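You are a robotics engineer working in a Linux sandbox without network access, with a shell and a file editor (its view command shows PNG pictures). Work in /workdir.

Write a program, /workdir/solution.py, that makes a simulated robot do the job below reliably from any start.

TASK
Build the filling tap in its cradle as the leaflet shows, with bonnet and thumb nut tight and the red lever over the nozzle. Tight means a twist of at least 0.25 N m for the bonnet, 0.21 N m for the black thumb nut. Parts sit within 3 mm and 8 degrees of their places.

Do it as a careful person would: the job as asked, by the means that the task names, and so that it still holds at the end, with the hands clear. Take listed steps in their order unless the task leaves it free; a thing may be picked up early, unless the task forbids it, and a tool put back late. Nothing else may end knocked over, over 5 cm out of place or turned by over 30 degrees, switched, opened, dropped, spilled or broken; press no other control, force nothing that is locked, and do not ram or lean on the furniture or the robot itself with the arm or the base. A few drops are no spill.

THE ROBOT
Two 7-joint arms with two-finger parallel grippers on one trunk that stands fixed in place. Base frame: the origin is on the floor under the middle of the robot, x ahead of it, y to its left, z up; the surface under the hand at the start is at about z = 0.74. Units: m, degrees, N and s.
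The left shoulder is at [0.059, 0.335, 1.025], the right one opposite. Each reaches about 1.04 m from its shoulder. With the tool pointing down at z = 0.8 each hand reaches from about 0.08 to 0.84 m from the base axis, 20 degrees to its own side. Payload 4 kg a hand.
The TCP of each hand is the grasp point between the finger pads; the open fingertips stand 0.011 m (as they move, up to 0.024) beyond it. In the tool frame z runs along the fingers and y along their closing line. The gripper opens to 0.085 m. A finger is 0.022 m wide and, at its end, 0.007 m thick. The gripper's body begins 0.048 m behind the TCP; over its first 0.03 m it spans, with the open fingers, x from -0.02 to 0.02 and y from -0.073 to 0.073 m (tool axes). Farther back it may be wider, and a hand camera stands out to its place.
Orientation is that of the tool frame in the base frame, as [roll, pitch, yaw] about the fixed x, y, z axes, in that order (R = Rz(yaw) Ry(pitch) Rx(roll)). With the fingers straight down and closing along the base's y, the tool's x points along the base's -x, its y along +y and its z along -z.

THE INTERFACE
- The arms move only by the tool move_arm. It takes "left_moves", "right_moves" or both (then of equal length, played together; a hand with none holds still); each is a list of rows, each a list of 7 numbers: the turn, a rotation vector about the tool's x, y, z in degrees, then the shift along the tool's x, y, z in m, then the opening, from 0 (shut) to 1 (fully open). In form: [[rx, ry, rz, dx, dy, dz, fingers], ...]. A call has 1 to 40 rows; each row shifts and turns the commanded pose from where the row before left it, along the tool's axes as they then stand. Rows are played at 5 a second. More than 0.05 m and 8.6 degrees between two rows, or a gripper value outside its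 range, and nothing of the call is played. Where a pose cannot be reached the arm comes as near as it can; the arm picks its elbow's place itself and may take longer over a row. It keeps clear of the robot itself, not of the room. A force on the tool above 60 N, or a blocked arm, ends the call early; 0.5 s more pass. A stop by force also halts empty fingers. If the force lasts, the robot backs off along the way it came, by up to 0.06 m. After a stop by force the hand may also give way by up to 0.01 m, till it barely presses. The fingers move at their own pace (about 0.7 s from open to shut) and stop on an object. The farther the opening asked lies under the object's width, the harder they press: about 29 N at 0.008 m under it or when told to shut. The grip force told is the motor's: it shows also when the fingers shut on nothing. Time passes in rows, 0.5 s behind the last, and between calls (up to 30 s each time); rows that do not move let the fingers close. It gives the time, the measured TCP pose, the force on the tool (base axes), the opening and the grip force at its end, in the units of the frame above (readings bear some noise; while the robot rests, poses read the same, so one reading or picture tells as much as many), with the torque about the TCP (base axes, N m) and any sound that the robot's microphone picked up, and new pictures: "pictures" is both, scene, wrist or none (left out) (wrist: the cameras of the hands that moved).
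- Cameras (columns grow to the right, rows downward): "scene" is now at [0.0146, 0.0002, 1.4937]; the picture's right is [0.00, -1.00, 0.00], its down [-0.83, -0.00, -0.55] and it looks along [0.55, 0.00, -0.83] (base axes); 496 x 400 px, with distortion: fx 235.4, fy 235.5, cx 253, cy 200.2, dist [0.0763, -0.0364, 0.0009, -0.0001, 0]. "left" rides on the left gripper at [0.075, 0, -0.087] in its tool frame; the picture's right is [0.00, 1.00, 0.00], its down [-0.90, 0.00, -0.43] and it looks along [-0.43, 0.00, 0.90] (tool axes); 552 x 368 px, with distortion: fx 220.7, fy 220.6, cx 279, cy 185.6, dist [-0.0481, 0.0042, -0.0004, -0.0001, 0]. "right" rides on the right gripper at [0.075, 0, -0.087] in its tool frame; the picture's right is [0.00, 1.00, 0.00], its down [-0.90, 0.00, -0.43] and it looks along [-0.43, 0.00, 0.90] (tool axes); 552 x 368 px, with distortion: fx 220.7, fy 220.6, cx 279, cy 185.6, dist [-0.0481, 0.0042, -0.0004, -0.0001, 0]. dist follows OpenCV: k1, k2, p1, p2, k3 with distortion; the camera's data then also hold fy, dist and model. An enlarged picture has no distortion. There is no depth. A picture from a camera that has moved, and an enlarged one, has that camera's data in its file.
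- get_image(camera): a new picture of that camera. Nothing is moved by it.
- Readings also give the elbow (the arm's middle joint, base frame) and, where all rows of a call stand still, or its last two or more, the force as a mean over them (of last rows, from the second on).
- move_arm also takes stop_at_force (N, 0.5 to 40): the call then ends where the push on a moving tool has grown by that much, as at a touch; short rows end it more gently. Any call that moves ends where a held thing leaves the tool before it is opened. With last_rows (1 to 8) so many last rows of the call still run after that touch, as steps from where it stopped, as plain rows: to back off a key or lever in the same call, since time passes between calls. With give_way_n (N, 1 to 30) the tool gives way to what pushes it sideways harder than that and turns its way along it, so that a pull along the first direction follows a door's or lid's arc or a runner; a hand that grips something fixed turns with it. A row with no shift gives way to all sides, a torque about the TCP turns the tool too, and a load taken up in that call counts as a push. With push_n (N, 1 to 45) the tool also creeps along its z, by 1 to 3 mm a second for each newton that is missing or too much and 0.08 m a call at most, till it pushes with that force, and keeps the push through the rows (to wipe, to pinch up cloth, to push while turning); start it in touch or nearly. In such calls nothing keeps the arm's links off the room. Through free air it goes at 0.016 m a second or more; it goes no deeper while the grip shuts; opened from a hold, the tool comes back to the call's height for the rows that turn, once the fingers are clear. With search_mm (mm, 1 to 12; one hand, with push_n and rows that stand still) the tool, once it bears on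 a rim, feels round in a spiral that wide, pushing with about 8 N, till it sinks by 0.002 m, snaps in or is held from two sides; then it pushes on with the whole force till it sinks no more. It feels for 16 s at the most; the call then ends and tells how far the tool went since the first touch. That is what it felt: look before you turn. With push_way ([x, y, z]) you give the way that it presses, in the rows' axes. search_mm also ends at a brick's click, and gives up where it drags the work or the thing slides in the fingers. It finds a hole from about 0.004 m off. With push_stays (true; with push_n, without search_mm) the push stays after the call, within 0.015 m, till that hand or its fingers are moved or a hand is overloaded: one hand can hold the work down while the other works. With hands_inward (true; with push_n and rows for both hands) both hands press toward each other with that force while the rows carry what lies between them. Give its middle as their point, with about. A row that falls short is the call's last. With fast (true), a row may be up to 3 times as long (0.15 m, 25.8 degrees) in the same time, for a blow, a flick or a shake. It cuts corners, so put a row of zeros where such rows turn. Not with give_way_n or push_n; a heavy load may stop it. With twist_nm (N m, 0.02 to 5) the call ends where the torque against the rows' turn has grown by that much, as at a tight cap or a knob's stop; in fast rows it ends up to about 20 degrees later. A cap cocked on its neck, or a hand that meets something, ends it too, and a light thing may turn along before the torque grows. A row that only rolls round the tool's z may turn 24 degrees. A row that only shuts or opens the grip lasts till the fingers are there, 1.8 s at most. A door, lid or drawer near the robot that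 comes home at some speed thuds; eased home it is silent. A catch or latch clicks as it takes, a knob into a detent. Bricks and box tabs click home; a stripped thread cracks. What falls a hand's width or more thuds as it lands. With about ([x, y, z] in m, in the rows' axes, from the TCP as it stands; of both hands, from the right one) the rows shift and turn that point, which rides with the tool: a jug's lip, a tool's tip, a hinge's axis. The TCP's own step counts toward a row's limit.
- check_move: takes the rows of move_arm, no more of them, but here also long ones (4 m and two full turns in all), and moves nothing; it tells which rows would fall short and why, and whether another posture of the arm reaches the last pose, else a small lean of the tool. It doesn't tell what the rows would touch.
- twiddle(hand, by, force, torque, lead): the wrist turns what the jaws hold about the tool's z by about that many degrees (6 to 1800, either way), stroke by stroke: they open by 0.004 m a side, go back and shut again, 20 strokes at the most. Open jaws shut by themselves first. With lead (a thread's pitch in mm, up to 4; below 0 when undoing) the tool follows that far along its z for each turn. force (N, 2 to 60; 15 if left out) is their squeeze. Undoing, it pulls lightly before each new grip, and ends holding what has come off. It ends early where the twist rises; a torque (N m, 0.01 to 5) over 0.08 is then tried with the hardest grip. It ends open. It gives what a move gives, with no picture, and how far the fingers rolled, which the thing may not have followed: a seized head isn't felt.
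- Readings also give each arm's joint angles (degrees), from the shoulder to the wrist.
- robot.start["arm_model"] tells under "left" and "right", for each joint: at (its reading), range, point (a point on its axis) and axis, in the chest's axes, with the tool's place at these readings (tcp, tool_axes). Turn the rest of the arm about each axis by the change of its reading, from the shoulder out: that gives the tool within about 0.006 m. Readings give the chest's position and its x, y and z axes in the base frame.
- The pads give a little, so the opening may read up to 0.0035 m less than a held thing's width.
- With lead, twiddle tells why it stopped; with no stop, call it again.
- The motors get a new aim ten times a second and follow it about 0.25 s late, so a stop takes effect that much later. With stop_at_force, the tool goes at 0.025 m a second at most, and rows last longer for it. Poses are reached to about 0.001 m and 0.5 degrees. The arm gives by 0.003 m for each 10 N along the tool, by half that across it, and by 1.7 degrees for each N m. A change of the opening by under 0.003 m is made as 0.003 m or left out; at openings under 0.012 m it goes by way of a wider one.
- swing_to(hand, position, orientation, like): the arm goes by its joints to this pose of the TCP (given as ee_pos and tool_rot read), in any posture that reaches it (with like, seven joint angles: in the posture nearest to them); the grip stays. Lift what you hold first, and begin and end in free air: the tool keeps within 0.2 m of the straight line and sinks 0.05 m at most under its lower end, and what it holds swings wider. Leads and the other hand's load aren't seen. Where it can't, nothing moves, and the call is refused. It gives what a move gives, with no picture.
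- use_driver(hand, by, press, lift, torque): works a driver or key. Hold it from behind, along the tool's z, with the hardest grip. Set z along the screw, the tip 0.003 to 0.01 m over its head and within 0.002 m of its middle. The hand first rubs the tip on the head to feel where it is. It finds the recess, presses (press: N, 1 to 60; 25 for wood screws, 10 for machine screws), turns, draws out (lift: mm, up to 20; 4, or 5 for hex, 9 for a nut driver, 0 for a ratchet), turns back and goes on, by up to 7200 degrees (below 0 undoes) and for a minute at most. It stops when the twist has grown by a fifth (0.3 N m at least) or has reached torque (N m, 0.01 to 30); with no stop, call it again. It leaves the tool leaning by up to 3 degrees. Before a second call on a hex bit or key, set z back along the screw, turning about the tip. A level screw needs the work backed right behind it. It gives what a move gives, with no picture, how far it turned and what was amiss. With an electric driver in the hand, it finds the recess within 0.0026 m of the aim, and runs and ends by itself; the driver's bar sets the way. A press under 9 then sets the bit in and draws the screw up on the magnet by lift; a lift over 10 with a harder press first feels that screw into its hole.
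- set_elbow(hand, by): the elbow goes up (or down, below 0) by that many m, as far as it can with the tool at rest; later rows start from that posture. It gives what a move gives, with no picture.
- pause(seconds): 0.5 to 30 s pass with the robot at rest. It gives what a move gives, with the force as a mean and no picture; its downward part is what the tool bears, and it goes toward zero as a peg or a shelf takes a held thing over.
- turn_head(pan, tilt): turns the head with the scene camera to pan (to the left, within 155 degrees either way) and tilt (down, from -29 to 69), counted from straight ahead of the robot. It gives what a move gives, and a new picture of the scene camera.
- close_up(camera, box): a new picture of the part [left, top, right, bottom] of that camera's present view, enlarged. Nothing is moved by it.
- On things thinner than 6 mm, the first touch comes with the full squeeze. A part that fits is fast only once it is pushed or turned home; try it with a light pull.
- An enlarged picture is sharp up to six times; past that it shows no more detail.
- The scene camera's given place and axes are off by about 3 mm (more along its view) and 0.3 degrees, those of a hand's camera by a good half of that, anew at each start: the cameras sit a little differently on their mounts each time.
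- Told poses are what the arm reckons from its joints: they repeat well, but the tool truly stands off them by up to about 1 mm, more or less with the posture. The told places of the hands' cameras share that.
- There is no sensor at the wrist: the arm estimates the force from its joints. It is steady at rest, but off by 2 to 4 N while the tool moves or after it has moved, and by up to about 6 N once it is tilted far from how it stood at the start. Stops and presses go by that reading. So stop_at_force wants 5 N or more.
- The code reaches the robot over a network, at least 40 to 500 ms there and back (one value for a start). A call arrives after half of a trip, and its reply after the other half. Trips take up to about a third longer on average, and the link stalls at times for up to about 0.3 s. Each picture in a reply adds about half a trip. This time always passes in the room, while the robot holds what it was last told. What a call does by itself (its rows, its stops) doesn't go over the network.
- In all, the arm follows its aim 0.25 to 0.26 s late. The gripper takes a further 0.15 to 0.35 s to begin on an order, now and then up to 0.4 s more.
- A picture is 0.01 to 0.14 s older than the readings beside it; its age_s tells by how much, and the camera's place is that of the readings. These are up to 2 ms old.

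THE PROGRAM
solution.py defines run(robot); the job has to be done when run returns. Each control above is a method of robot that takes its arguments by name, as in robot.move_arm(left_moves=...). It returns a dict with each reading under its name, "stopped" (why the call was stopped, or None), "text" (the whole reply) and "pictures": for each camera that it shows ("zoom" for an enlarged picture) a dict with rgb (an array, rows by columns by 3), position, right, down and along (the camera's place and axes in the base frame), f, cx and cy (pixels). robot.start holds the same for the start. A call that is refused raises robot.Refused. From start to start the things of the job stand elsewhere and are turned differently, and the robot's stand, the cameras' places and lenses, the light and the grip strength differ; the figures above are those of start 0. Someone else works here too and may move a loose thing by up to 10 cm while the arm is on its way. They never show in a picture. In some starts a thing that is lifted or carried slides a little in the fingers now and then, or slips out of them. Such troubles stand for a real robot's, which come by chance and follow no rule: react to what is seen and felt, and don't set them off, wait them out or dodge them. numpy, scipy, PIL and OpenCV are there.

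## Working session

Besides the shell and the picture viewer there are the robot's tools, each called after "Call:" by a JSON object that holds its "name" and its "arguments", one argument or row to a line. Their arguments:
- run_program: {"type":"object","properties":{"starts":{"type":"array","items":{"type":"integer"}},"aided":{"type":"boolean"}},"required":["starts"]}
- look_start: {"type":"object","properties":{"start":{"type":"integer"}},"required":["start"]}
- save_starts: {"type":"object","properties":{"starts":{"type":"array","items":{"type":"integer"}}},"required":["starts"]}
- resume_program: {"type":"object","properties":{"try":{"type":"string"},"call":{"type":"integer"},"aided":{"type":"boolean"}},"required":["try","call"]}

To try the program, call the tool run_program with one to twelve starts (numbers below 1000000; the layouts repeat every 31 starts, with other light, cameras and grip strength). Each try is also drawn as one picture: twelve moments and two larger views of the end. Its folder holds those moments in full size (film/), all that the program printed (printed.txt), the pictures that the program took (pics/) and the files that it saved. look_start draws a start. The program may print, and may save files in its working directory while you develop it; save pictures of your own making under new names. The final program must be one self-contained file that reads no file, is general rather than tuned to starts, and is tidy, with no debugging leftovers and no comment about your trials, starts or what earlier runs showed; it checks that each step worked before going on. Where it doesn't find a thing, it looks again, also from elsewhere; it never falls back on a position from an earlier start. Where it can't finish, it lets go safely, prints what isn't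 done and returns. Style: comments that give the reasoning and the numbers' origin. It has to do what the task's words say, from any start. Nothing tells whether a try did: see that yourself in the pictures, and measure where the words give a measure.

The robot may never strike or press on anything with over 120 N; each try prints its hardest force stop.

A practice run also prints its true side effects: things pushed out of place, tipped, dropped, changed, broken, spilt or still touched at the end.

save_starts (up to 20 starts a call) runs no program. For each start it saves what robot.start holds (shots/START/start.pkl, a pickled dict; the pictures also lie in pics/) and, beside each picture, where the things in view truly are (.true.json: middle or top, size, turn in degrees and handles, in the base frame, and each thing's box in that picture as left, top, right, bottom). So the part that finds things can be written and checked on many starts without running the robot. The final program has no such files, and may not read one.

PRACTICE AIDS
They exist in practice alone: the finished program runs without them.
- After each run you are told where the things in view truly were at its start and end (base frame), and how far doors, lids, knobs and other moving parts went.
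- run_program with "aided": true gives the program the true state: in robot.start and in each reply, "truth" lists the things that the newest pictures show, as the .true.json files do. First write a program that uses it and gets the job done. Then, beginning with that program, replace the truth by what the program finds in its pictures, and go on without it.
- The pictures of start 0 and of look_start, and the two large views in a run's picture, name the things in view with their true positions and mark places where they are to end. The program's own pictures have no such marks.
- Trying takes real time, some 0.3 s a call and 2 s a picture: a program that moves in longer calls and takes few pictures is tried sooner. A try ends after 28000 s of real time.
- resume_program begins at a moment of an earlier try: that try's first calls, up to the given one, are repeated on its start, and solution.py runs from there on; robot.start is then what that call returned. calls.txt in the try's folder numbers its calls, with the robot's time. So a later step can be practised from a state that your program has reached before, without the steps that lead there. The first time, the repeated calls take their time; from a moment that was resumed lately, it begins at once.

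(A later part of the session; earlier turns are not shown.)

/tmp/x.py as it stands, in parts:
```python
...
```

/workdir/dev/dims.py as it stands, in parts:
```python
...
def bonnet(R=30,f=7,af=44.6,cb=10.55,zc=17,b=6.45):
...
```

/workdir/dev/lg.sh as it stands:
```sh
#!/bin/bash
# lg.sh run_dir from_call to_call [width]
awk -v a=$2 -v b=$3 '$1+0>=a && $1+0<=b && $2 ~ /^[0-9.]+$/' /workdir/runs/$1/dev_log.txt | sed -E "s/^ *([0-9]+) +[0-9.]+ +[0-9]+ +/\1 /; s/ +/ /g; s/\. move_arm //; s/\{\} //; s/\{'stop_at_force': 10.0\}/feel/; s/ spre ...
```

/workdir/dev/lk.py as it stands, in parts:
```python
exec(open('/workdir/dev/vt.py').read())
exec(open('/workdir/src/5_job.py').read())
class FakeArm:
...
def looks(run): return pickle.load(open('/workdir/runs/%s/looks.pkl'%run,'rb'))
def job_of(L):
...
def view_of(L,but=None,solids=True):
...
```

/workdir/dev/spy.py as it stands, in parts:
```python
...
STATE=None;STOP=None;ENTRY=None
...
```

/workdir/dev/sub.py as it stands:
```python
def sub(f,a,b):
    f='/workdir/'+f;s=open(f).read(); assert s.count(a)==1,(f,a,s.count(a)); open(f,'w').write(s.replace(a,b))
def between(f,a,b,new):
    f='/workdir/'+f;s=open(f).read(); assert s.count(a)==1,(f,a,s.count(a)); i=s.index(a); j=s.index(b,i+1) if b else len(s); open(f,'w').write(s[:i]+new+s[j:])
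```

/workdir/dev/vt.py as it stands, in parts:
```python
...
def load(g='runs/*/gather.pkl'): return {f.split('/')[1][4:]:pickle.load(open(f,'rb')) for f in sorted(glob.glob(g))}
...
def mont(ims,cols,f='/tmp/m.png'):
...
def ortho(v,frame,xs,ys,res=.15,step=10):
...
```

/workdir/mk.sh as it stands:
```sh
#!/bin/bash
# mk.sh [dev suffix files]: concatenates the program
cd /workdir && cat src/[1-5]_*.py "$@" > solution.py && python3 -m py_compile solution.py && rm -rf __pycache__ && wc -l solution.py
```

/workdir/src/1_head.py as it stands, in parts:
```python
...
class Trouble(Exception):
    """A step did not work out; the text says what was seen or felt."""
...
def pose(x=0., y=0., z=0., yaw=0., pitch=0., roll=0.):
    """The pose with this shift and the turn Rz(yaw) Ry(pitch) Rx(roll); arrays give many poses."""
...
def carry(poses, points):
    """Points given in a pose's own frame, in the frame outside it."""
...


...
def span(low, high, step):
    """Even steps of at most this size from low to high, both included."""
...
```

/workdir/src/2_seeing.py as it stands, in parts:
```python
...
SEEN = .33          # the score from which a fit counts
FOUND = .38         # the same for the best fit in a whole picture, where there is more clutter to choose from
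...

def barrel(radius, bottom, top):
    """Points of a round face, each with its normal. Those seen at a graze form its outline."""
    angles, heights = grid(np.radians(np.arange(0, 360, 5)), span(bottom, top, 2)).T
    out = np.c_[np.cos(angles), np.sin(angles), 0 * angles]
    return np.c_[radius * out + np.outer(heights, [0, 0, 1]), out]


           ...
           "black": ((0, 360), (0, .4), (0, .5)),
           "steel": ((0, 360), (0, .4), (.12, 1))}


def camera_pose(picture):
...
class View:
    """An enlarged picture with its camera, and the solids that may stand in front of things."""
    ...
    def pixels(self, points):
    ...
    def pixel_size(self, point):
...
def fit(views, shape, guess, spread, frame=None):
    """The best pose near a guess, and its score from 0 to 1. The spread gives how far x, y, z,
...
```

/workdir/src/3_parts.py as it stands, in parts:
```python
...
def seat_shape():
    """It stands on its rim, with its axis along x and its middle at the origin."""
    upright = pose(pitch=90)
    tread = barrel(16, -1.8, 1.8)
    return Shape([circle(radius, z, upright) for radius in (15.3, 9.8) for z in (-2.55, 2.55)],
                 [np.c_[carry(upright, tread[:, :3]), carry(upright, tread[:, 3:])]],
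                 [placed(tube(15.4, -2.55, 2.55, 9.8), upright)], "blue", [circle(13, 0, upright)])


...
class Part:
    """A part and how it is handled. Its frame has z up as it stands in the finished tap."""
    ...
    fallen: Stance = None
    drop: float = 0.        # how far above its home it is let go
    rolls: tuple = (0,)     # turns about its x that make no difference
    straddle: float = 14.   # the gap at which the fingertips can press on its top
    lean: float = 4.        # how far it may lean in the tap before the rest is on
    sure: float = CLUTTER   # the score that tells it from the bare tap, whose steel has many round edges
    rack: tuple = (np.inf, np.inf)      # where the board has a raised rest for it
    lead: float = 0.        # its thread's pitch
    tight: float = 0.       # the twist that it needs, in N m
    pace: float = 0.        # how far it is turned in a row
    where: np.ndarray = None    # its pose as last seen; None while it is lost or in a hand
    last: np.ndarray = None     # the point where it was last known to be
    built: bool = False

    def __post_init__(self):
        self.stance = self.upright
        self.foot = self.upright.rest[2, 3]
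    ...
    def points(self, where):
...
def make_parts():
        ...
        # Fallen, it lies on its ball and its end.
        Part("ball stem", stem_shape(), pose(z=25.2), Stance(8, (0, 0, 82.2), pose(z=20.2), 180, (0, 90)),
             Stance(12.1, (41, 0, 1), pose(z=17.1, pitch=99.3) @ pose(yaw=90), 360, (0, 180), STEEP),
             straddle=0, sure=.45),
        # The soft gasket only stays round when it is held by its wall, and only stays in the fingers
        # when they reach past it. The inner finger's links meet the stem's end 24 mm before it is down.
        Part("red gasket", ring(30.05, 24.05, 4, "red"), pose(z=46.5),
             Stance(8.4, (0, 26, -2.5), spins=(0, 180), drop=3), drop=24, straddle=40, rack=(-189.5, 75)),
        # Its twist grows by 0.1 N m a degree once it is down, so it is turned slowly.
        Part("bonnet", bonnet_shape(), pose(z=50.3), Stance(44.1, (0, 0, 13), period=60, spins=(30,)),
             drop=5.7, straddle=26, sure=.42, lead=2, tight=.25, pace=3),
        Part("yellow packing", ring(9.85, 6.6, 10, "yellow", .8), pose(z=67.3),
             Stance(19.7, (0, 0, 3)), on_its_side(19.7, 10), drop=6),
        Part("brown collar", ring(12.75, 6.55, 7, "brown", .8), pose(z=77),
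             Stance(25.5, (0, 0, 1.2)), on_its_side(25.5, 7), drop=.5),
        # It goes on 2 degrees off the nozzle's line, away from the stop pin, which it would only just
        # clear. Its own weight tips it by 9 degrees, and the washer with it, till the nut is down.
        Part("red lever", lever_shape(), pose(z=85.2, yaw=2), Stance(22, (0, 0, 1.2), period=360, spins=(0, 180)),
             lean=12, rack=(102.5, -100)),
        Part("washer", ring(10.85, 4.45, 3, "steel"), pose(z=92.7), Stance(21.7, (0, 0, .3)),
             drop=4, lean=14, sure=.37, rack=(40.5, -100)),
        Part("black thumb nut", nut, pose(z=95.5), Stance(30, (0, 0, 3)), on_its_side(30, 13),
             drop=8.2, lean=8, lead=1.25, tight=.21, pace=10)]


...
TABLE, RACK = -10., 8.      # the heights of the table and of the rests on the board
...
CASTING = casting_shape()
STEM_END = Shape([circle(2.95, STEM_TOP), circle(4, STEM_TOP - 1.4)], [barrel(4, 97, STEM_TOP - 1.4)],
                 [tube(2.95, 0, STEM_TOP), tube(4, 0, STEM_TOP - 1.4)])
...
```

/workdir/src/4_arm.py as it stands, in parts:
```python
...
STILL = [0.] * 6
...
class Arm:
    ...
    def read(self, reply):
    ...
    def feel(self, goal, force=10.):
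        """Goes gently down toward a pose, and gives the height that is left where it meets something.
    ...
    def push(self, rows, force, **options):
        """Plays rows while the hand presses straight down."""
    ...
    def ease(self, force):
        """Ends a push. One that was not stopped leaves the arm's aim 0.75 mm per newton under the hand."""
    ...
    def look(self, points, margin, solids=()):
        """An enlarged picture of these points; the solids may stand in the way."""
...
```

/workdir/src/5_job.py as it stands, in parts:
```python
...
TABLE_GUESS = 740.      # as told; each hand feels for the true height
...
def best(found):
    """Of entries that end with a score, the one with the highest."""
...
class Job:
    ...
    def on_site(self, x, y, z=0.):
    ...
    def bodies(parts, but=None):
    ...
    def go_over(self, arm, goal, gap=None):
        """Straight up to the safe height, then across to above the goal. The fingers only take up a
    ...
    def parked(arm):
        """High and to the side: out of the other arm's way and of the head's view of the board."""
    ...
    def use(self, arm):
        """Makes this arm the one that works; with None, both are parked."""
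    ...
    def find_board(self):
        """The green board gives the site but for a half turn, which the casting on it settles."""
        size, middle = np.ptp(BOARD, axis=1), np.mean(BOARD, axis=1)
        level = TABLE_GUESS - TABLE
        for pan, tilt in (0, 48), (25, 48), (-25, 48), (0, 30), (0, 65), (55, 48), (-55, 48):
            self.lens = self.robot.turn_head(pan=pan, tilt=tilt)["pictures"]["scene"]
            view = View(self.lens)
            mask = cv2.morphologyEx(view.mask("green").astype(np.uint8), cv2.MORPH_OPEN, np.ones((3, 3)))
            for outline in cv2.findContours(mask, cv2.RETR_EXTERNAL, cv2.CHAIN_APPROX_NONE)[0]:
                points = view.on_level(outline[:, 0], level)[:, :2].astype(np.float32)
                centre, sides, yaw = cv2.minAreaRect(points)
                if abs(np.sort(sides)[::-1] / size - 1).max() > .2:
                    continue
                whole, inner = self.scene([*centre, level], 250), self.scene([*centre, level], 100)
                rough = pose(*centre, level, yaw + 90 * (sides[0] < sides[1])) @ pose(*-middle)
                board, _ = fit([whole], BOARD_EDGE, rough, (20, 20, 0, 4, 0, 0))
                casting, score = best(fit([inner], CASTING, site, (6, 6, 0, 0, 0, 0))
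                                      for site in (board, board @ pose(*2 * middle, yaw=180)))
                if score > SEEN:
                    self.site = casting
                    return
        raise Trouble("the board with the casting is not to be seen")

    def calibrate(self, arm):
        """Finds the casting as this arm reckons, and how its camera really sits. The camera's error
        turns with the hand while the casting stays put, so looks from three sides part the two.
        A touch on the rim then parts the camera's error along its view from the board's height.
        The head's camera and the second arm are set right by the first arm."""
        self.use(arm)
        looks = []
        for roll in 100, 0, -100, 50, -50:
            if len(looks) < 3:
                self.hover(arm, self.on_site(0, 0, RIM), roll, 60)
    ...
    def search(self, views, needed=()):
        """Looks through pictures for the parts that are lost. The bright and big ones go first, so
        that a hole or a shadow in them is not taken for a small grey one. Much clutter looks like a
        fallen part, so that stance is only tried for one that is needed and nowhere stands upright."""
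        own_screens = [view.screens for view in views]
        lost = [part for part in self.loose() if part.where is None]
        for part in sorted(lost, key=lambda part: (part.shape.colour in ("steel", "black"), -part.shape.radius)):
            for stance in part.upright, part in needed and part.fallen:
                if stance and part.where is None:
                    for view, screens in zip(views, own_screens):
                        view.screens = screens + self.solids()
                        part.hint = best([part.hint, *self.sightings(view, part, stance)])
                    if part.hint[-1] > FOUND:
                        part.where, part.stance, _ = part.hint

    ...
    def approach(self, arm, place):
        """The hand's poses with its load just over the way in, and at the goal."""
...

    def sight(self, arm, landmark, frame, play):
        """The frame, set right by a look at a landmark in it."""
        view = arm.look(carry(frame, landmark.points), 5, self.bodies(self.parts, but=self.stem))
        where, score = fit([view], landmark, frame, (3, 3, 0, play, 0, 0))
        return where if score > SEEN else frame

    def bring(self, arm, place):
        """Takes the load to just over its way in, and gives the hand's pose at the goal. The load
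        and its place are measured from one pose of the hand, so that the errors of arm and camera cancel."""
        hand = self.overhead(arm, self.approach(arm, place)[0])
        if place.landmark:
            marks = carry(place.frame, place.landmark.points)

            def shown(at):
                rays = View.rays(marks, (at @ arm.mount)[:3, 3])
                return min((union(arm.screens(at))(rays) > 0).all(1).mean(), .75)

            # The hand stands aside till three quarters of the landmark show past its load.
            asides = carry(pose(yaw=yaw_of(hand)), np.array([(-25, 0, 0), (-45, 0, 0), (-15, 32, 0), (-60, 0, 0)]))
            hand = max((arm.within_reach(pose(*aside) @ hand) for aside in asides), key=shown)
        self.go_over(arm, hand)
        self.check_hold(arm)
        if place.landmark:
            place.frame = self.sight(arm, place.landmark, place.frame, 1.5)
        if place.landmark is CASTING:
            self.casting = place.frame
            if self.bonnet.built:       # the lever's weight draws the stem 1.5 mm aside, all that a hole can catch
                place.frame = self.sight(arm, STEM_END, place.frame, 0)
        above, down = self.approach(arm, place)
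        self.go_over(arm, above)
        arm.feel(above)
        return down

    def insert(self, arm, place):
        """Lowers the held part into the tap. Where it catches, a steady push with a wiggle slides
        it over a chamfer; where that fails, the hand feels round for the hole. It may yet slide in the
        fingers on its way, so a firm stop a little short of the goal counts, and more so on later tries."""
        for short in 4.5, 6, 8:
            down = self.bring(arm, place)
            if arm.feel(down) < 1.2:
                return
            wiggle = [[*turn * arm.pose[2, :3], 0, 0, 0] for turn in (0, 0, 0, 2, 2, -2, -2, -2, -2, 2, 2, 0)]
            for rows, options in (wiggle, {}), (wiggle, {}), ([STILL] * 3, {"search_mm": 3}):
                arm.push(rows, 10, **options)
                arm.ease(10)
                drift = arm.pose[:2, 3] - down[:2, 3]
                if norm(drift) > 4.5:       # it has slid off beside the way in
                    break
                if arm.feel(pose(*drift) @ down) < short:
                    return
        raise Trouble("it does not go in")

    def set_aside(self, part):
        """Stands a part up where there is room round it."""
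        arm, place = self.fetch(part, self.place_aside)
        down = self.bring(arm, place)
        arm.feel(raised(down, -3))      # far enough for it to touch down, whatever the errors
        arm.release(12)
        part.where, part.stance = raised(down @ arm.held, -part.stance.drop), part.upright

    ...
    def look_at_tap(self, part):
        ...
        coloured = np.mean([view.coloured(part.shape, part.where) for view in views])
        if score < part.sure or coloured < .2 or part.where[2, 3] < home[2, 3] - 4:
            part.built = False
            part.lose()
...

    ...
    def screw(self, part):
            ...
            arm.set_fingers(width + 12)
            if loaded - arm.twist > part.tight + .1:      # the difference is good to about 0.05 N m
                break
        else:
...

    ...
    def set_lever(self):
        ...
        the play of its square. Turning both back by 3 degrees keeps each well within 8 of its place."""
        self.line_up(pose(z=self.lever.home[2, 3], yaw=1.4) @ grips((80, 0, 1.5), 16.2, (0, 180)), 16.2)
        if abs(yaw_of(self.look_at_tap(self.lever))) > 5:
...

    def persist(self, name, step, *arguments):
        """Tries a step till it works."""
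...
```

```bash
cd /workdir; dev/lg.sh 031_start34 330 356 170; cat /tmp/t6.py; python3 /tmp/t6.py
```

```text
330 l 4 tcp [0.16 0.1 146.63] h 91.8 lean 0.1 gap 23.7 F [-1.1 0.6 -0.2] Mz 0.00 
331 l 6 tcp [126.44 -112.72 147.33] h 72.9 lean 0.1 gap 30.4 F [0. 0.7 1.3] Mz 0.06 
333 l 11 tcp [115.43 -97.5 147.73] h -2.2 lean 0.4 gap 30.4 F [-1.7 0.9 0.2] Mz -0.06 
334 fit#129 red lever 0.81 [103.47 -99.74 8. 0.04 0. 0.]
334 fit#130 red lever 0.81 [103.47 -99.74 8. 0.04 0. 0.]
334 fit#131 red lever 0.82 [103.59 -99.51 8.31 0.24 -0.58 1.41]
335 fit#132 washer 0.78 [40.14 -99.65 8. 0. 0. 0.]
335 < plan [left, [[103.47 -99.74 33.13 0.04 0. 180.], [0.14 0.22 110.33 1.52 0. 180.]], 0.01]
336 l 2 tcp [103.84 -98.89 147.03] h 0.6 lean 0.1 gap 30.4 F [-0.4 1.2 0.1] Mz 0.08 
337 l 24 feel tcp [104.13 -98.19 31.63] h 0.6 lean 0.1 gap 30.4 F [-1.2 0.8 2.2] Mz 0.01 
338 l 2 tcp [104.63 -98.49 32.83] h 0.6 lean 0.2 gap 22.0 F [-0.2 0.6 3.2] Mz -0.11 
338 > insert [left]
338 > bring [left]
338 < plan [left, [[0.72 0.24 134.83 1.52 0. 180.], [0.72 0.24 110.03 1.52 0. 180.]], 0.00]
339 l 9 tcp [103.93 -98.69 147.53] h 0.6 lean 0.1 gap 22.0 F [-1. 0. -0.6] Mz 0.00 
340 l 6 tcp [-16.08 31.38 146.73] h 2.1 lean 0.3 gap 22.0 F [-1.1 -0.1 0.8] Mz -0.07 
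340 > check_hold [left]
341 fit#133 red lever 0.48 [-14.95 31.93 122.9 1.67 0.2 0.2]
341 fit#134 red lever 0.57 [-19.15 32.02 119.62 2.3 11.92 -0.8]
341 held [-3.37 -0.29 27.12 -0.59 -11.72 178.99]
342 fit#135 CASTING 0.66 [0.42 0.35 0. -0.37 0. 0.]
343 fit#136 other 0.62 [0.1 -0.17 0. -0.37 0. 0.]
343 < plan [left, [[-2.09 -1.03 137.23 0.83 -11.71 -178.85], [-2.09 -1.03 112.43 0.83 -11.71 -178.85]], 0.00]
344 l 3 tcp [-15.7 30.98 166.93] h 2.0 lean 0.1 gap 22.0 F [-1.4 -0.7 0.5] Mz -0.11 
345 l 3 tcp [-2.21 -1.94 149.13] h 1.1 lean 11.7 gap 22.0 F [-1.2 1. -0.7] Mz -0.09 
346 l 4 feel tcp [-2.71 -1.44 137.33] h 1.1 lean 11.7 gap 22.0 F [-0.4 1.1 1.1] Mz 0.03 
346 < bring [-2.09 -1.03 112.43 0.83 -11.71 -178.85]
347 l 6 feel tcp [-1.91 -1.14 131.63] h 1.1 lean 11.7 gap 22.0 F [-1.4 1.2 1.2] Mz 0.01 STOP row 4 F changed by as much as was asked; the commanded pose now li 
348 l 5 feel tcp [-2.01 -0.94 131.63] h 0.9 lean 12.3 gap 22.0 F [-1.2 1.2 2.] Mz -0.10 STOP row 3 F changed by as much as was asked; the commanded pose now li 
349 l 12 {'push_n': 10} tcp [-2.12 -0.04 131.63] h 1.0 lean 12.1 gap 22.0 F [-1.3 1.3 9.6] Mz -0.04 
350 l 2 tcp [-2.41 -1.64 132.03] h 1.1 lean 11.9 gap 22.0 F [-1.3 0.9 0.] Mz 0.05 
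351 l 5 feel tcp [-2.31 -1.14 131.73] h 1.0 lean 12.0 gap 22.0 F [-0.7 1.4 0.2] Mz 0.03 STOP row 3 F changed by as much as was asked; the commanded pose now li 
352 l 12 {'push_n': 10} tcp [-2.12 0.16 131.73] h 0.9 lean 12.2 gap 22.0 F [0. 0.8 8.7] Mz 0.01 
353 l 2 tcp [-2.51 -1.24 131.53] h 1.0 lean 12.0 gap 22.0 F [-0.5 1.3 1.2] Mz -0.05 
354 l 5 feel tcp [-2.61 -1.04 130.93] h 1.1 lean 11.7 gap 22.0 F [0.7 2.2 -0.2] Mz -0.08 STOP row 4 F changed by as much as was asked; the commanded pose now li 
355 l 3 {'push_n': 10, 'search_mm': 3} tcp [-3.61 -0.65 116.43] h 1.0 lean 11.1 gap 22.0 F [0. 1.3 1.2] Mz -0.14 STOP row 3 it sank and bears again, or is held from two s
356 l 2 feel tcp [-3.32 0.26 116.53] h 1.1 lean 11.7 gap 22.0 F [-0.5 1.7 5.7] Mz -0.21 
import re,glob
for f in sorted(glob.glob('/workdir/runs/031_*/dev_log.txt')):
    out=[];prev=None;on=False
    for l in open(f):
        if '> screw' in l: on=True;out.append('\n   '+l.split('[')[1][:6]+':')
        if '> look_at_tap' in l: on=False
        m=re.search(r'move_arm [lr] (\d+) (\{.*?\}).* h ([-\d.]+) lean.*gap ([\d.]+).*Mz ([-\d.]+)',l)
        if on and m:
            n,opt,h,gap,mz=int(m.group(1)),m.group(2),float(m.group(3)),float(m.group(4)),float(m.group(5))
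            if 'push' in opt:
                s=re.search(r'STOP row (\d+)',l);out.append('|' if not s else 'S%s(%d)'%(s.group(1),(prev[3]-h)%360))
            if prev and prev[0]>2 and 'push' not in prev[1] and gap>prev[4]+5 and n==2: out.append('%.2f'%(prev[2]-mz))
            prev=(n,opt,mz,h,gap)
    print(f.split('/')[3],*out)
031_start32 
   bonnet: | | | | | | | | | | | | S3(4) 0.33 0.38 
   black : | | | | | | | | | | | | S12(94) 0.33
031_start33 
   bonnet: | | | | | | | | | | | | S4(5) 0.26 0.58 
   black : | | | | | | | | | | | | S5(37) 0.21 0.28 0.24 S2(7) 0.06 0.23 0.26 S2(3) 0.17 0.14 0.26 S2(1) 0.20 0.10 0.31
031_start34 
   bonnet: | | | | | | | | | S22(61) 0.01 0.04 -0.04 | S22(59) 0.68 
   black : | | | | | | | | | | S8(63) 0.02 0.03 0.02 | S15(122) 0.20 0.24 0.18 S4(18) 0.27 0.14 0.15 S2(3) 0.21 0.12 0.27 S2(6) 0.22 0.10 0.27 S2(3) 0.18 
   black : S2(3) 0.15 0.13 0.28 S2(1) 0.15 0.12 0.33
031_start35 
   bonnet: | | | | | | | | | | | | S3(6) 0.48 
   black : | | | | | | | | | | | | S4(29) 0.17 0.22 0.36
031_start36 
   bonnet: | | | | | | | | S6(15) 0.03 -0.02 0.13 | | | S17(44) 0.41 
   black : | | | | | | | | | | S6(46) 0.09 0.02 0.08 | | S2(6) 0.30 0.36
031_start38 
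   bonnet: | | | | | | | | | | | | S4(7) 0.75
031_start41 
   bonnet: | | | | | | | | | | | | S3(4) 0.71 
   black : | | | | | | | | | | | | S6(40) 0.17 0.22 0.27 S2(7) 0.15 0.30 0.24 S4(25) 0.12 0.25 0.10 S2(2) 0.08 0.21 0.33
031_start46 
   bonnet: | | | | | | | | | | | | S3(4) 0.45 
   black : | | | | | | | | | | | | S8(59) 0.30 0.45
```

```bash
cd /workdir; grep -c "not where it was" runs/*/dev_log.txt | grep -v ":0"; ls runs/*/dev_log.txt | wc -l; grep -h "TROUBLE fit_part" runs/*/dev_log.txt | sed -E 's/.*TROUBLE fit_part//' | sort | uniq -c | sort -rn
```

```text
24
     17  it turns on and on without getting tight
     13  it slipped out of the fingers
      8  it does not go in
      4  no hand can get at it
      2  the fingers closed to 50 mm, not to 44 mm
      1  the left arm stopped in row 3 (left hand): the held thing left the tool; the commanded pose is now the measured one
      1  the left arm stopped in row 2 (left hand): the held thing left the tool; the commanded pose is now the measured one
      1  the fingers closed to 51 mm, not to 44 mm
      1  the fingers closed to 0 mm, not to 5 mm
      1  the fingers closed to 0 mm, not to 32 mm
      1  it is not to be seen
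      1  it is not in the tap
```

```bash
cd /workdir; cat > /tmp/e1.py <<'E'
exec(open('/workdir/dev/sub.py').read())
# seat ends
sub('src/2_seeing.py','def barrel(radius, bottom, top):','def barrel(radius, bottom, top, step=2.):')
sub('src/2_seeing.py','span(bottom, top, 2)).T','span(bottom, top, step)).T')
sub('src/3_parts.py','''    """It stands on its rim, with its axis along x and its middle at the origin."""
    upright = pose(pitch=90)
    tread = barrel(16, -1.8, 1.8)
''','''    """It stands on its rim, with its axis along x and its middle at the origin. Edge-on between the pads,
    only the two short ends of its tread tell its place, so they get many points."""
    upright = pose(pitch=90)
    tread = barrel(16, -1.8, 1.8, step=.3)
''')
sub('src/2_seeing.py','''           "steel": ((0, 360), (0, .4), (.12, 1))}
''','''           "steel": ((0, 360), (0, .4), (.12, 1))}
GREY = ("steel", "black")       # much else has these colours too
''')
sub('src/5_job.py','''        for part in sorted(lost, key=lambda part: (part.shape.colour in ("steel", "black"), -part.shape.radius)):
            for stance in part.upright, part in needed and part.fallen:
                if stance and part.where is None:
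''','''        for part in sorted(lost, key=lambda part: (part.shape.colour in GREY, -part.shape.radius)):
            stances = [part.upright, part.fallen] if part.fallen and part in needed else [part.upright]
            for stance in stances:
                if part.where is None:
''')
sub('src/5_job.py','''        if score < part.sure or coloured < .2 or part.where[2, 3] < home[2, 3] - 4:
''','''        sunk = part.shape.colour in GREY and part.where[2, 3] < home[2, 3] - 4      # onto the steel below its place
        if score < part.sure or coloured < .2 or sunk:
''')
# tightness
sub('src/3_parts.py','    tight: float = 0.       # the twist that it needs, in N m','    tight: float = 0.       # the twist to be read, in N m: what it needs, and a margin for the reading')
sub('src/3_parts.py','''        # Its twist grows by 0.1 N m a degree once it is down, so it is turned slowly.
''','''        # Its twist grows by 0.1 N m a degree once it is down, so it is turned slowly. Under its weight
        # the twist reads up to 0.1 N m off.
''')
sub('src/3_parts.py','tight=.25, pace=3','tight=.25 + .1, pace=3')
sub('src/3_parts.py','''        Part("black thumb nut", nut''','''        # A weak grip slips on its knurl from about 0.28 N m on, which leaves room for a small margin only.
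        Part("black thumb nut", nut''')
sub('src/3_parts.py','tight=.21, pace=10','tight=.21 + .05, pace=10')
sub('src/5_job.py','''            if loaded - arm.twist > part.tight + .1:      # the difference is good to about 0.05 N m
''','''            if loaded - arm.twist > part.tight:
''')
# lever trim
sub('src/5_job.py','yaw=1.4)','yaw=2)')
# sight
between('src/5_job.py','    def sight(self','    def bring(self','''    def sight(self, arm, landmark, frame, *spreads):
        """The frame as a look at a landmark in it shows it, and the score. A spread is a shift and a turn."""
        view = arm.look(carry(frame, landmark.points), 5, self.bodies(self.parts, but=self.stem))
        return best(fit([view], landmark, frame, (shift, shift, 0, turn, 0, 0)) for shift, turn in spreads)

    def sight_tap(self, arm):
        """The frame that the next part has to be centred on."""
        casting, score = self.sight(arm, CASTING, self.casting, (3, 1.5), (15, 5))
        if score < FOUND:
            self.follow_board(arm)
            raise Trouble("the casting was not where it was seen before")
        self.casting = casting
        if norm(casting[:2, 3] - self.site[:2, 3]) > 3:     # more than its play: the board has been nudged
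            self.site = casting
        if self.bonnet.built:       # the lever's weight draws the stem 1.5 mm aside, all that a hole can catch
            stem, score = self.sight(arm, STEM_END, casting, (3, 0))
            if score > SEEN:
                return stem
        return casting

''')
between('src/5_job.py','''        if place.landmark:
            place.frame = self.sight(''','        above, down = self.approach(arm, place)','''        if place.landmark is CASTING:
            place.frame = self.sight_tap(arm)
        elif place.landmark:
            frame, score = self.sight(arm, place.landmark, place.frame, (3, 1.5))
            place.frame = frame if score > SEEN else place.frame
''')
sub('src/5_job.py','''        level = TABLE_GUESS - TABLE
''','''        level = TABLE_GUESS - TABLE if self.site is None else self.site[2, 3]
''')
sub('src/5_job.py','            view = View(self.lens)\n','            view = View(self.lens, self.scene_error)\n')
sub('src/5_job.py','''    def calibrate(self, arm):
''','''    def follow_board(self, arm):
        """Finds the board anew, as someone may have shifted it with all that is on it."""
        before = self.site
        self.go_over(arm, self.parked(arm))
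        self.find_board()
        motion = self.site @ inv(before)
        self.casting = motion @ self.casting
        for part in self.parts:
            if part.where is not None:
                part.where = motion @ part.where

    def calibrate(self, arm):
''')
between('src/5_job.py','    def insert(self','    def set_aside','''    def insert(self, arm, place):
        """Lowers the held part into the tap. Where it catches, a steady push with a wiggle slides it over
        a chamfer. Where that fails, it is measured afresh; only then does the hand feel round for the hole,
        since that drags the board if the part is in already. It may slide some 5 mm in the fingers on its
        way, so a firm stop that much short of the goal counts, and a little more on later tries."""
        for short, feel_round in (5.5, {}), (6.5, {"search_mm": 2}), (8, {"search_mm": 3}):
            down = self.bring(arm, place)
            if arm.feel(down) < 1.2:
                return
            wiggle = [[*turn * arm.pose[2, :3], 0, 0, 0] for turn in (0, 0, 0, 2, 2, -2, -2, -2, -2, 2, 2, 0)]
            for rows, options in (wiggle, {}), (wiggle, {}), ([STILL] * 3, feel_round):
                arm.push(rows, 10, **options)
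                arm.ease(10)
                drift = arm.pose[:2, 3] - down[:2, 3]
                if norm(drift) > 4.5:       # it has slid off beside the way in
                    break
                if arm.feel(pose(*drift) @ down) < short:
                    return
        raise Trouble("it does not go in")

''')
E
python3 /tmp/e1.py && ./mk.sh dev/spy.py; grep -n -A6 "def set_lever" src/5_job.py; ls dev; grep -n "STATE" dev/*.py dev/*.sh | grep -v "^dev/spy.py\|solution_" | head
```

```text
1684 solution.py
650:    def set_lever(self):
651-        """Tightening the nut drives the lever against its stop and the stem 7 degrees past that, by
652-        the play of its square. Turning both back by 3 degrees keeps each well within 8 of its place."""
653-        self.line_up(pose(z=self.lever.home[2, 3], yaw=2) @ grips((80, 0, 1.5), 16.2, (0, 180)), 16.2)
654-        if abs(yaw_of(self.look_at_tap(self.lever))) > 5:
655-            raise Trouble("it is not over the nozzle")
656-
5_job_old.txt
cal.pkl
cal0.npy
cal9.npy
dims.py
e1.py
e10.py
e11.py
e12.py
e13.py
e14.py
e15.py
e16.py
e17.py
e18.py
e2.py
e3.py
e4.py
e5.py
e6.py
e7.py
e8.py
e9.py
gather.py
lg.sh
lk.py
m1.py
m2.py
m3.py
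m4.py
m5.py
m6.py
m7.py
mkcal.py
mont.py
show.py
solution_031.py
spy.py
sub.py
t_plan.py
t_scan.py
vis.py
vt.py
xlib.py
```

```bash
cd /workdir; grep -l "base64\|states.pkl" dev/* *.py *.sh 2>/dev/null; ls
```

```text
dev/solution_031.py
dev/spy.py
solution.py
dev
lay.py
mk.sh
pics
runs
shots
solution.py
src
start0
```

```bash
cd /workdir; cat > /tmp/e2.py <<'E'
exec(open('/workdir/dev/sub.py').read())
sub('src/5_job.py','''        """Tightening the nut drives the lever against its stop and the stem 7 degrees past that, by
        the play of its square. Turning both back by 3 degrees keeps each well within 8 of its place."""
''','''        """Tightening the nut drives the lever against its stop, and the stem 8 degrees further by the play
        of its square. Both are turned back till the lever is 2 degrees past the nozzle's line: that leaves
        the stem within 8 degrees of its place, and the middle of the lever within 3 mm."""
''')
E
python3 /tmp/e2.py
cat > dev/res.py <<'E'
# res.py RUN [call]: lists states / writes /tmp/st.py with STATE
import sys,pickle,base64
S=pickle.load(open('/workdir/runs/%s/states.pkl'%sys.argv[1],'rb'))
if len(sys.argv)<3: print([(k,v[0],v[1]) for k,v in S.items() if k!='mounts'])
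else:
    c=int(sys.argv[2]);open('/tmp/st.py','w').write('STATE=%r\n'%base64.b64encode(pickle.dumps((S[c][2],S['mounts'],c))))
E
python3 dev/res.py 031_start35; sed -n '205,212p' runs/031_start35/calls.txt | cut -c1-150
```

```text
[(30, 'fit_part', '[blue seat ring]'), (38, 'insert', '[left, Place(frame=array([[ -0.  ,   ]'), (46, 'settle', '[blue seat ring]'), (51, 'fit_part', '[blue seat ring]'), (59, 'insert', '[left, Place(frame=array([[ -0.  ,   ]'), (67, 'settle', '[blue seat ring]'), (72, 'fit_part', '[ball stem]'), (80, 'insert', '[left, Place(frame=array([[ -0.  ,   ]'), (93, 'settle', '[ball stem]'), (98, 'fit_part', '[red gasket]'), (106, 'insert', '[left, Place(frame=array([[ -0.  ,   ]'), (114, 'settle', '[red gasket]'), (129, 'fit_part', '[bonnet]'), (138, 'insert', '[right, Place(frame=array([[ -0.  ,   ]'), (148, 'settle', '[bonnet]'), (152, 'screw', '[bonnet]'), (202, 'fit_part', '[yellow packing]'), (210, 'insert', '[left, Place(frame=array([[ -0.  ,   ]'), (219, 'settle', '[yellow packing]'), (224, 'fit_part', '[brown collar]'), (232, 'insert', '[left, Place(frame=array([[ -0.01,   ]'), (241, 'settle', '[brown collar]'), (246, 'fit_part', '[red lever]'), (259, 'insert', '[left, Place(frame=array([[ -0.01,   ]'), (268, 'settle', '[red lever]'), (273, 'fit_part', '[washer]'), (281, 'insert', '[left, Place(frame=array([[ -0.01,   ]'), (290, 'settle', '[washer]'), (295, 'fit_part', '[black thumb nut]'), (304, 'insert', '[right, Place(frame=array([[ -0.01,   ]'), (315, 'settle', '[black thumb nut]'), (319, 'screw', '[black thumb nut]'), (401, 'set_lever', '[]'), (411, 'end', '')]
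205 484.1 s move_arm
206 484.2 s close_up
207 485.0 s close_up
208 486.2 s move_arm
209 491.7 s move_arm
210 493.3 s move_arm
211 495.9 s move_arm
212 497.5 s move_arm
```

```bash
cd /workdir; python3 dev/res.py 031_start35 273; cat > /tmp/x.py <<'E'
def ENTRY(j):
    m=j.site@pose(45,-40,0,12)@inv(j.site)
    j.site=m@j.site;j.casting=m@j.casting
    for p in j.parts:
        if p.where is not None: p.where=m@p.where
    for p in j.parts[8:]: j.persist(p.name,j.fit_part,p)
    j.persist('lever',j.set_lever);j.use(None)
E
./mk.sh dev/spy.py /tmp/st.py /tmp/x.py
```

```text
1693 solution.py
```

Call:
{"name": "resume_program", "arguments": {
  "try": "031_start35",
  "call": 273
}}

```text
start 35: the program ran to its end; ended at 887 s after 165 calls; force stops 0; side effects: none; picture: runs/032_start35/film.png
truly, at the start (base frame, m): seat ring middle [0.517, 0.275, 0.766], turned -90.0 degrees; seat ring middle [0.517, 0.22, 0.766], turned -90.0 degrees; ball stem middle [0.568, 0.202, 0.8], turned 84.0 degrees; bonnet gasket middle [0.686, 0.255, 0.76], turned -90.0 degrees; stem packing middle [0.47, 0.128, 0.755], turned 178.0 degrees; gland collar middle [0.544, 0.049, 0.753], turned 77.0 degrees; lever washer middle [0.511, 0.025, 0.759], turned -90.0 degrees; red lever middle [0.511, -0.093, 0.762], turned -90.0 degrees; bonnet middle [0.719, -0.15, 0.762], turned -12.0 degrees; black thumb nut middle [0.596, -0.155, 0.756], turned -90.0 degrees; valve casting middle [0.611, 0.049, 0.796], turned -90.0 degrees; green work board middle [0.601, 0.05, 0.761], turned -90.0 degrees
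truly, at the end (base frame, m): seat ring middle [0.612, 0.049, 0.777], turned -90.0 degrees; seat ring middle [0.611, 0.082, 0.777], turned -90.0 degrees; ball stem middle [0.611, 0.065, 0.806], turned 91.0 degrees; bonnet gasket middle [0.612, 0.065, 0.798], turned -113.0 degrees; stem packing middle [0.611, 0.065, 0.822], turned 166.0 degrees; gland collar middle [0.611, 0.065, 0.83], turned -148.0 degrees; lever washer middle [0.513, 0.006, 0.751], turned 116.0 degrees; red lever middle [0.612, 0.01, 0.831], turned -89.0 degrees; bonnet middle [0.611, 0.065, 0.812], turned 82.0 degrees; black thumb nut middle [0.596, -0.155, 0.756], turned -90.0 degrees; valve casting middle [0.611, 0.049, 0.796], turned -91.0 degrees; green work board middle [0.601, 0.05, 0.761], turned -90.0 degrees; tap leaflet middle [0.881, 0.069, 0.873], turned -89.0 degrees; blue water sample middle [0.397, -0.695, 0.754], turned -178.0 degrees
The washer: it is not where it was seen before.
The washer: the fingers closed to 0 mm, not to 22 mm.
The washer: the fingers closed to 3 mm, not to 22 mm.
The washer: the fingers met something on their way down.
The washer: the fingers met something on their way down.
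The washer: the fingers met something on their way down.
The washer: it is not where it was seen before.
The washer: it is not where it was seen before.
Traceback (most recent call last):
  File "solution.py", line 1678, in run
    restore(j,st);ENTRY(j)
                  ~~~~~^^^
  File "solution.py", line 1692, in ENTRY
    for p in j.parts[8:]: j.persist(p.name,j.fit_part,p)
                          ~~~~~~~~~^^^^^^^^^^^^^^^^^^^^^
  File "solution.py", line 1527, in persist
    raise Trouble(f"the {name} is not as it should be")
<run_path>.Trouble: the washer is not as it should be

calls 438 sim 887.0 real 1169 built 8
```

```bash
cd /workdir; dev/lg.sh 032_start35 273 440 150 | grep -v " tcp \|> fetch\|> inspect\|TROUBLE fit_part\|TROUBLE fetch it" | head -70
```

```text
273 > fit_part [washer]
273 < plan [left, [[40.32 -99.19 32.25 30. 0. 180.], [-0.05 0.21 120.95 44.41 0. 180.]], 0.03]
277 fit#1 washer 0.04 [37.33 -101.09 8. 0. 0. 0.]
277 fit#2 washer 0.04 [37.35 -101.1 8. 0. 0. 0.]
277 fit#3 washer 0.08 [41.2 -100.31 -2. -1.33 11.9 -5.71]
277 TROUBLE inspect it is not where it was seen before
277 > fit_part [washer]
280 found 0s washer [-18 -58 0 0];
280 < plan [right, [[-18.28 -58.81 25.8 90. -10. 180.], [0.54 -0.84 122.5 119.41 -10. 180.]], 2.07]
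284 fit#4 washer 0.32 [-15.35 -57.53 0. 0. 0. 0.]
284 fit#5 washer 0.32 [-15.35 -57.52 0. 0. 0. 0.]
284 fit#6 washer 0.68 [-16.76 -56.95 9.8 0.25 -6.82 -2.78]
285 < plan [right, [[-19.77 -56.45 34.9 90.63 -3.2 173.17], [0.3 -0.42 121.97 119.41 -6. 180.]], 1.89]
289 TROUBLE fetch the fingers closed to 0 mm, not to 22 mm
289 > fit_part [washer]
293 found 1s washer [-7 -58 0 0];
293 < plan [left, [[-6.77 -58.73 25.27 -90. 6. -180.], [0.46 0.71 121.97 44.41 6. 180.]], 2.27]
297 fit#7 washer 0.47 [-7.26 -57.7 0. 0. 0. 0.]
297 fit#8 washer 0.47 [-7.26 -57.7 0. 0. 0. 0.]
297 fit#9 washer 0.63 [-6.89 -57.8 4.63 0.1 10.79 1.69]
298 < plan [left, [[-2.16 -59.25 29.42 88.66 -7.56 -169.12], [-0.56 -0.29 121.97 44.41 -6. 180.]], 1.70]
302 TROUBLE fetch the fingers closed to 3 mm, not to 22 mm
302 > fit_part [washer]
305 found 0s washer [2 -60 0 0];
305 < plan [left, [[2.44 -60.59 25.27 -90. 6. -180.], [0.46 0.71 121.97 44.41 6. 180.]], 1.86]
309 fit#10 washer 0.60 [2.03 -60.04 0. 0. 0. 0.]
309 fit#11 washer 0.60 [2.03 -60.04 0. 0. 0. 0.]
309 fit#12 washer 0.64 [1.81 -59.76 -1.27 0.1 1.98 2.88]
310 < plan [left, [[2.03 -60.75 25.27 -90. 6. -180.], [0.46 0.71 121.97 44.41 6. 180.]], 1.85]
313 TROUBLE fetch the fingers met something on their way down
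313 > fit_part [washer]
316 found 1s washer [2 -59 0 0];
316 < plan [left, [[2.21 -60.2 25.27 -90. 6. -180.], [0.46 0.71 121.97 44.41 6. 180.]], 2.09]
320 fit#13 washer 0.64 [2.27 -60.02 0. 0. 0. 0.]
320 fit#14 washer 0.64 [2.27 -60.01 0. 0. 0. 0.]
320 fit#15 washer 0.59 [2.11 -59.43 -0.78 1.33 4.96 12.9]
321 < plan [left, [[2.27 -60.73 25.27 -90. 6. -180.], [0.46 0.71 121.97 44.41 6. 180.]], 1.88]
324 TROUBLE fetch the fingers met something on their way down
324 > fit_part [washer]
327 found 1s washer None;
331 found 1s washer None;
335 found 1s washer None;
337 found 0s washer None;
339 found 1s washer None;
342 found 0s washer None;
344 found 0s washer [3 -60 0 0];
344 < plan [right, [[2.66 -61.45 25.8 90. -10. 180.], [0.54 -0.84 122.5 119.41 -10. 180.]], 2.24]
348 fit#16 washer 0.71 [2.07 -60.26 0. 0. 0. 0.]
348 fit#17 washer 0.71 [2.07 -60.26 0. 0. 0. 0.]
348 fit#18 washer 0.72 [2.14 -60.56 -0.31 0.24 -1.43 -6.79]
349 < plan [right, [[2.07 -60.97 25.27 -90. 6. -180.], [-0.4 0.83 121.97 119.41 6. 180.]], 2.06]
352 TROUBLE fetch the fingers met something on their way down
352 > fit_part [washer]
356 found 1s washer None;
360 found 1s washer None;
364 found 1s washer None;
366 found 0s washer None;
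368 found 0s washer None;
371 found 0s washer None;
373 found 0s washer None;
376 found 0s washer None;
379 found 0s washer None;
382 found 0s washer None;
385 found 0s washer None;
388 found 0s washer None;
391 found 0s washer None;
391 < plan [left, [[-101.41 66.42 24.25 90. 0. 180.], [-0.05 0.21 120.95 44.41 0. 180.]], 0.06]
396 fit#19 washer 0.10 [-98.17 73.5 0. 0. 0. 0.]
396 fit#20 washer 0.10 [-98.17 73.5 0. 0. 0. 0.]
396 fit#21 washer 0.10 [-97.81 73.89 -5.97 -0.67 -5.31 8.24]
```

```bash
cd /workdir; cat > /tmp/t10.py <<'E'
exec(open('/workdir/dev/lk.py').read())
ims=[]
LL=looks('031_start35')
c=[]
for i,L in enumerate(LL):
    j=job_of(L)
    if j.site is None or j.active is None or not j.parts[7].built: continue
    j,v=view_of(L,solids=False)
    p=v.pixels(carry(j.site,np.array([[40,-100,8],[130,-100,8],[210,-100,8.]])))
    ok=((p>10)&(p<v.size-10)).all(1)
    if ok.any(): c.append((i,L['tag'],ok,j.parts[8].built,round(v.pixel_size(j.on_site(40,-100,8)),2)))
for x in c: print(x)
for i in [x[0] for x in c if x[2][1] or x[3]][:3]:
    j,v=view_of(LL[i],solids=False)
    ims.append(ortho(v,j.site@pose(z=8),(10,250),(-135,-65),res=.18))
mont(ims,1)
E
python3 /tmp/t10.py
```

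```text
(73, 'look_at_tap', array([ True,  True, False]), False, np.float64(0.76))
(74, 'look_at_tap', array([ True,  True,  True]), False, np.float64(0.52))
(75, 'inspect', array([ True, False, False]), False, np.float64(0.17))
(76, 'inspect', array([ True, False, False]), False, np.float64(0.18))
(77, 'inspect', array([ True,  True,  True]), False, np.float64(0.69))
(85, 'inspect', array([False,  True,  True]), True, np.float64(0.71))
(86, 'check_hold', array([ True,  True, False]), True, np.float64(0.3))
(91, 'look_at_tap', array([ True, False, False]), True, np.float64(0.3))
(93, 'look_at_tap', array([ True,  True, False]), True, np.float64(0.77))
(94, 'look_at_tap', array([ True,  True,  True]), True, np.float64(0.52))
```

View /tmp/m.png

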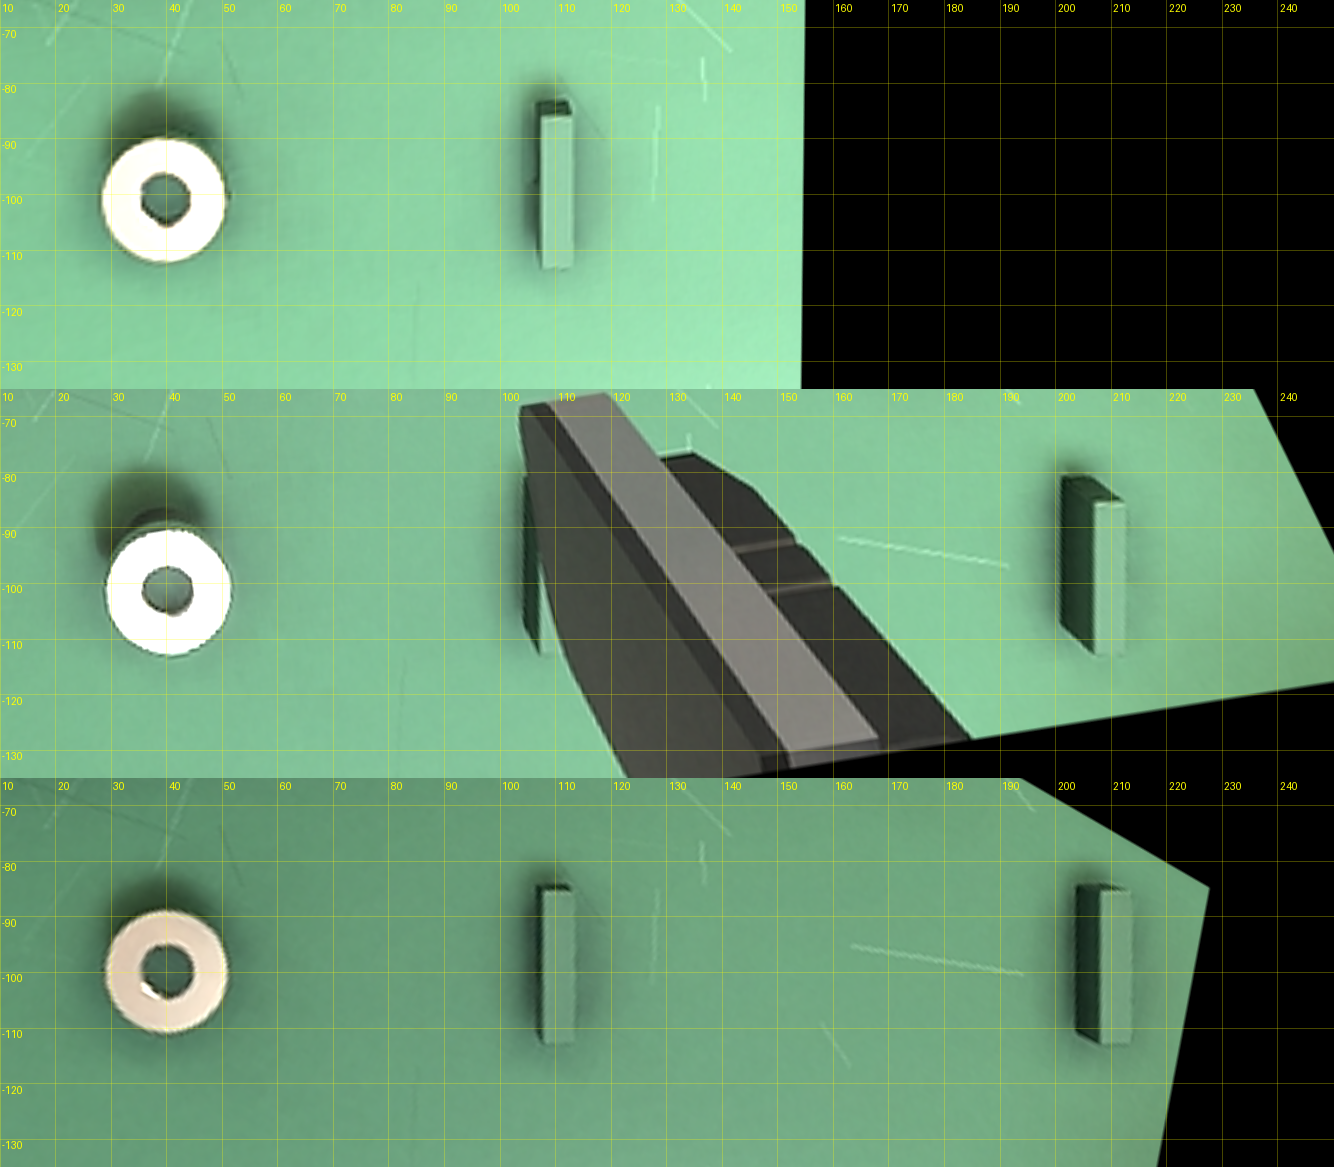

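```bash
cd /workdir; cat > /tmp/t10.py <<'E'
exec(open('/workdir/dev/lk.py').read())
ims=[]
LL=looks('031_start35')
for i in 86,91,94:
    j,v=view_of(LL[i],solids=False)
    ims.append(ortho(v,j.site@pose(z=8),(15,65),(-125,-75),res=.12,step=5))
mont(ims,3)
E
python3 /tmp/t10.py
```

```text
(no output)
```

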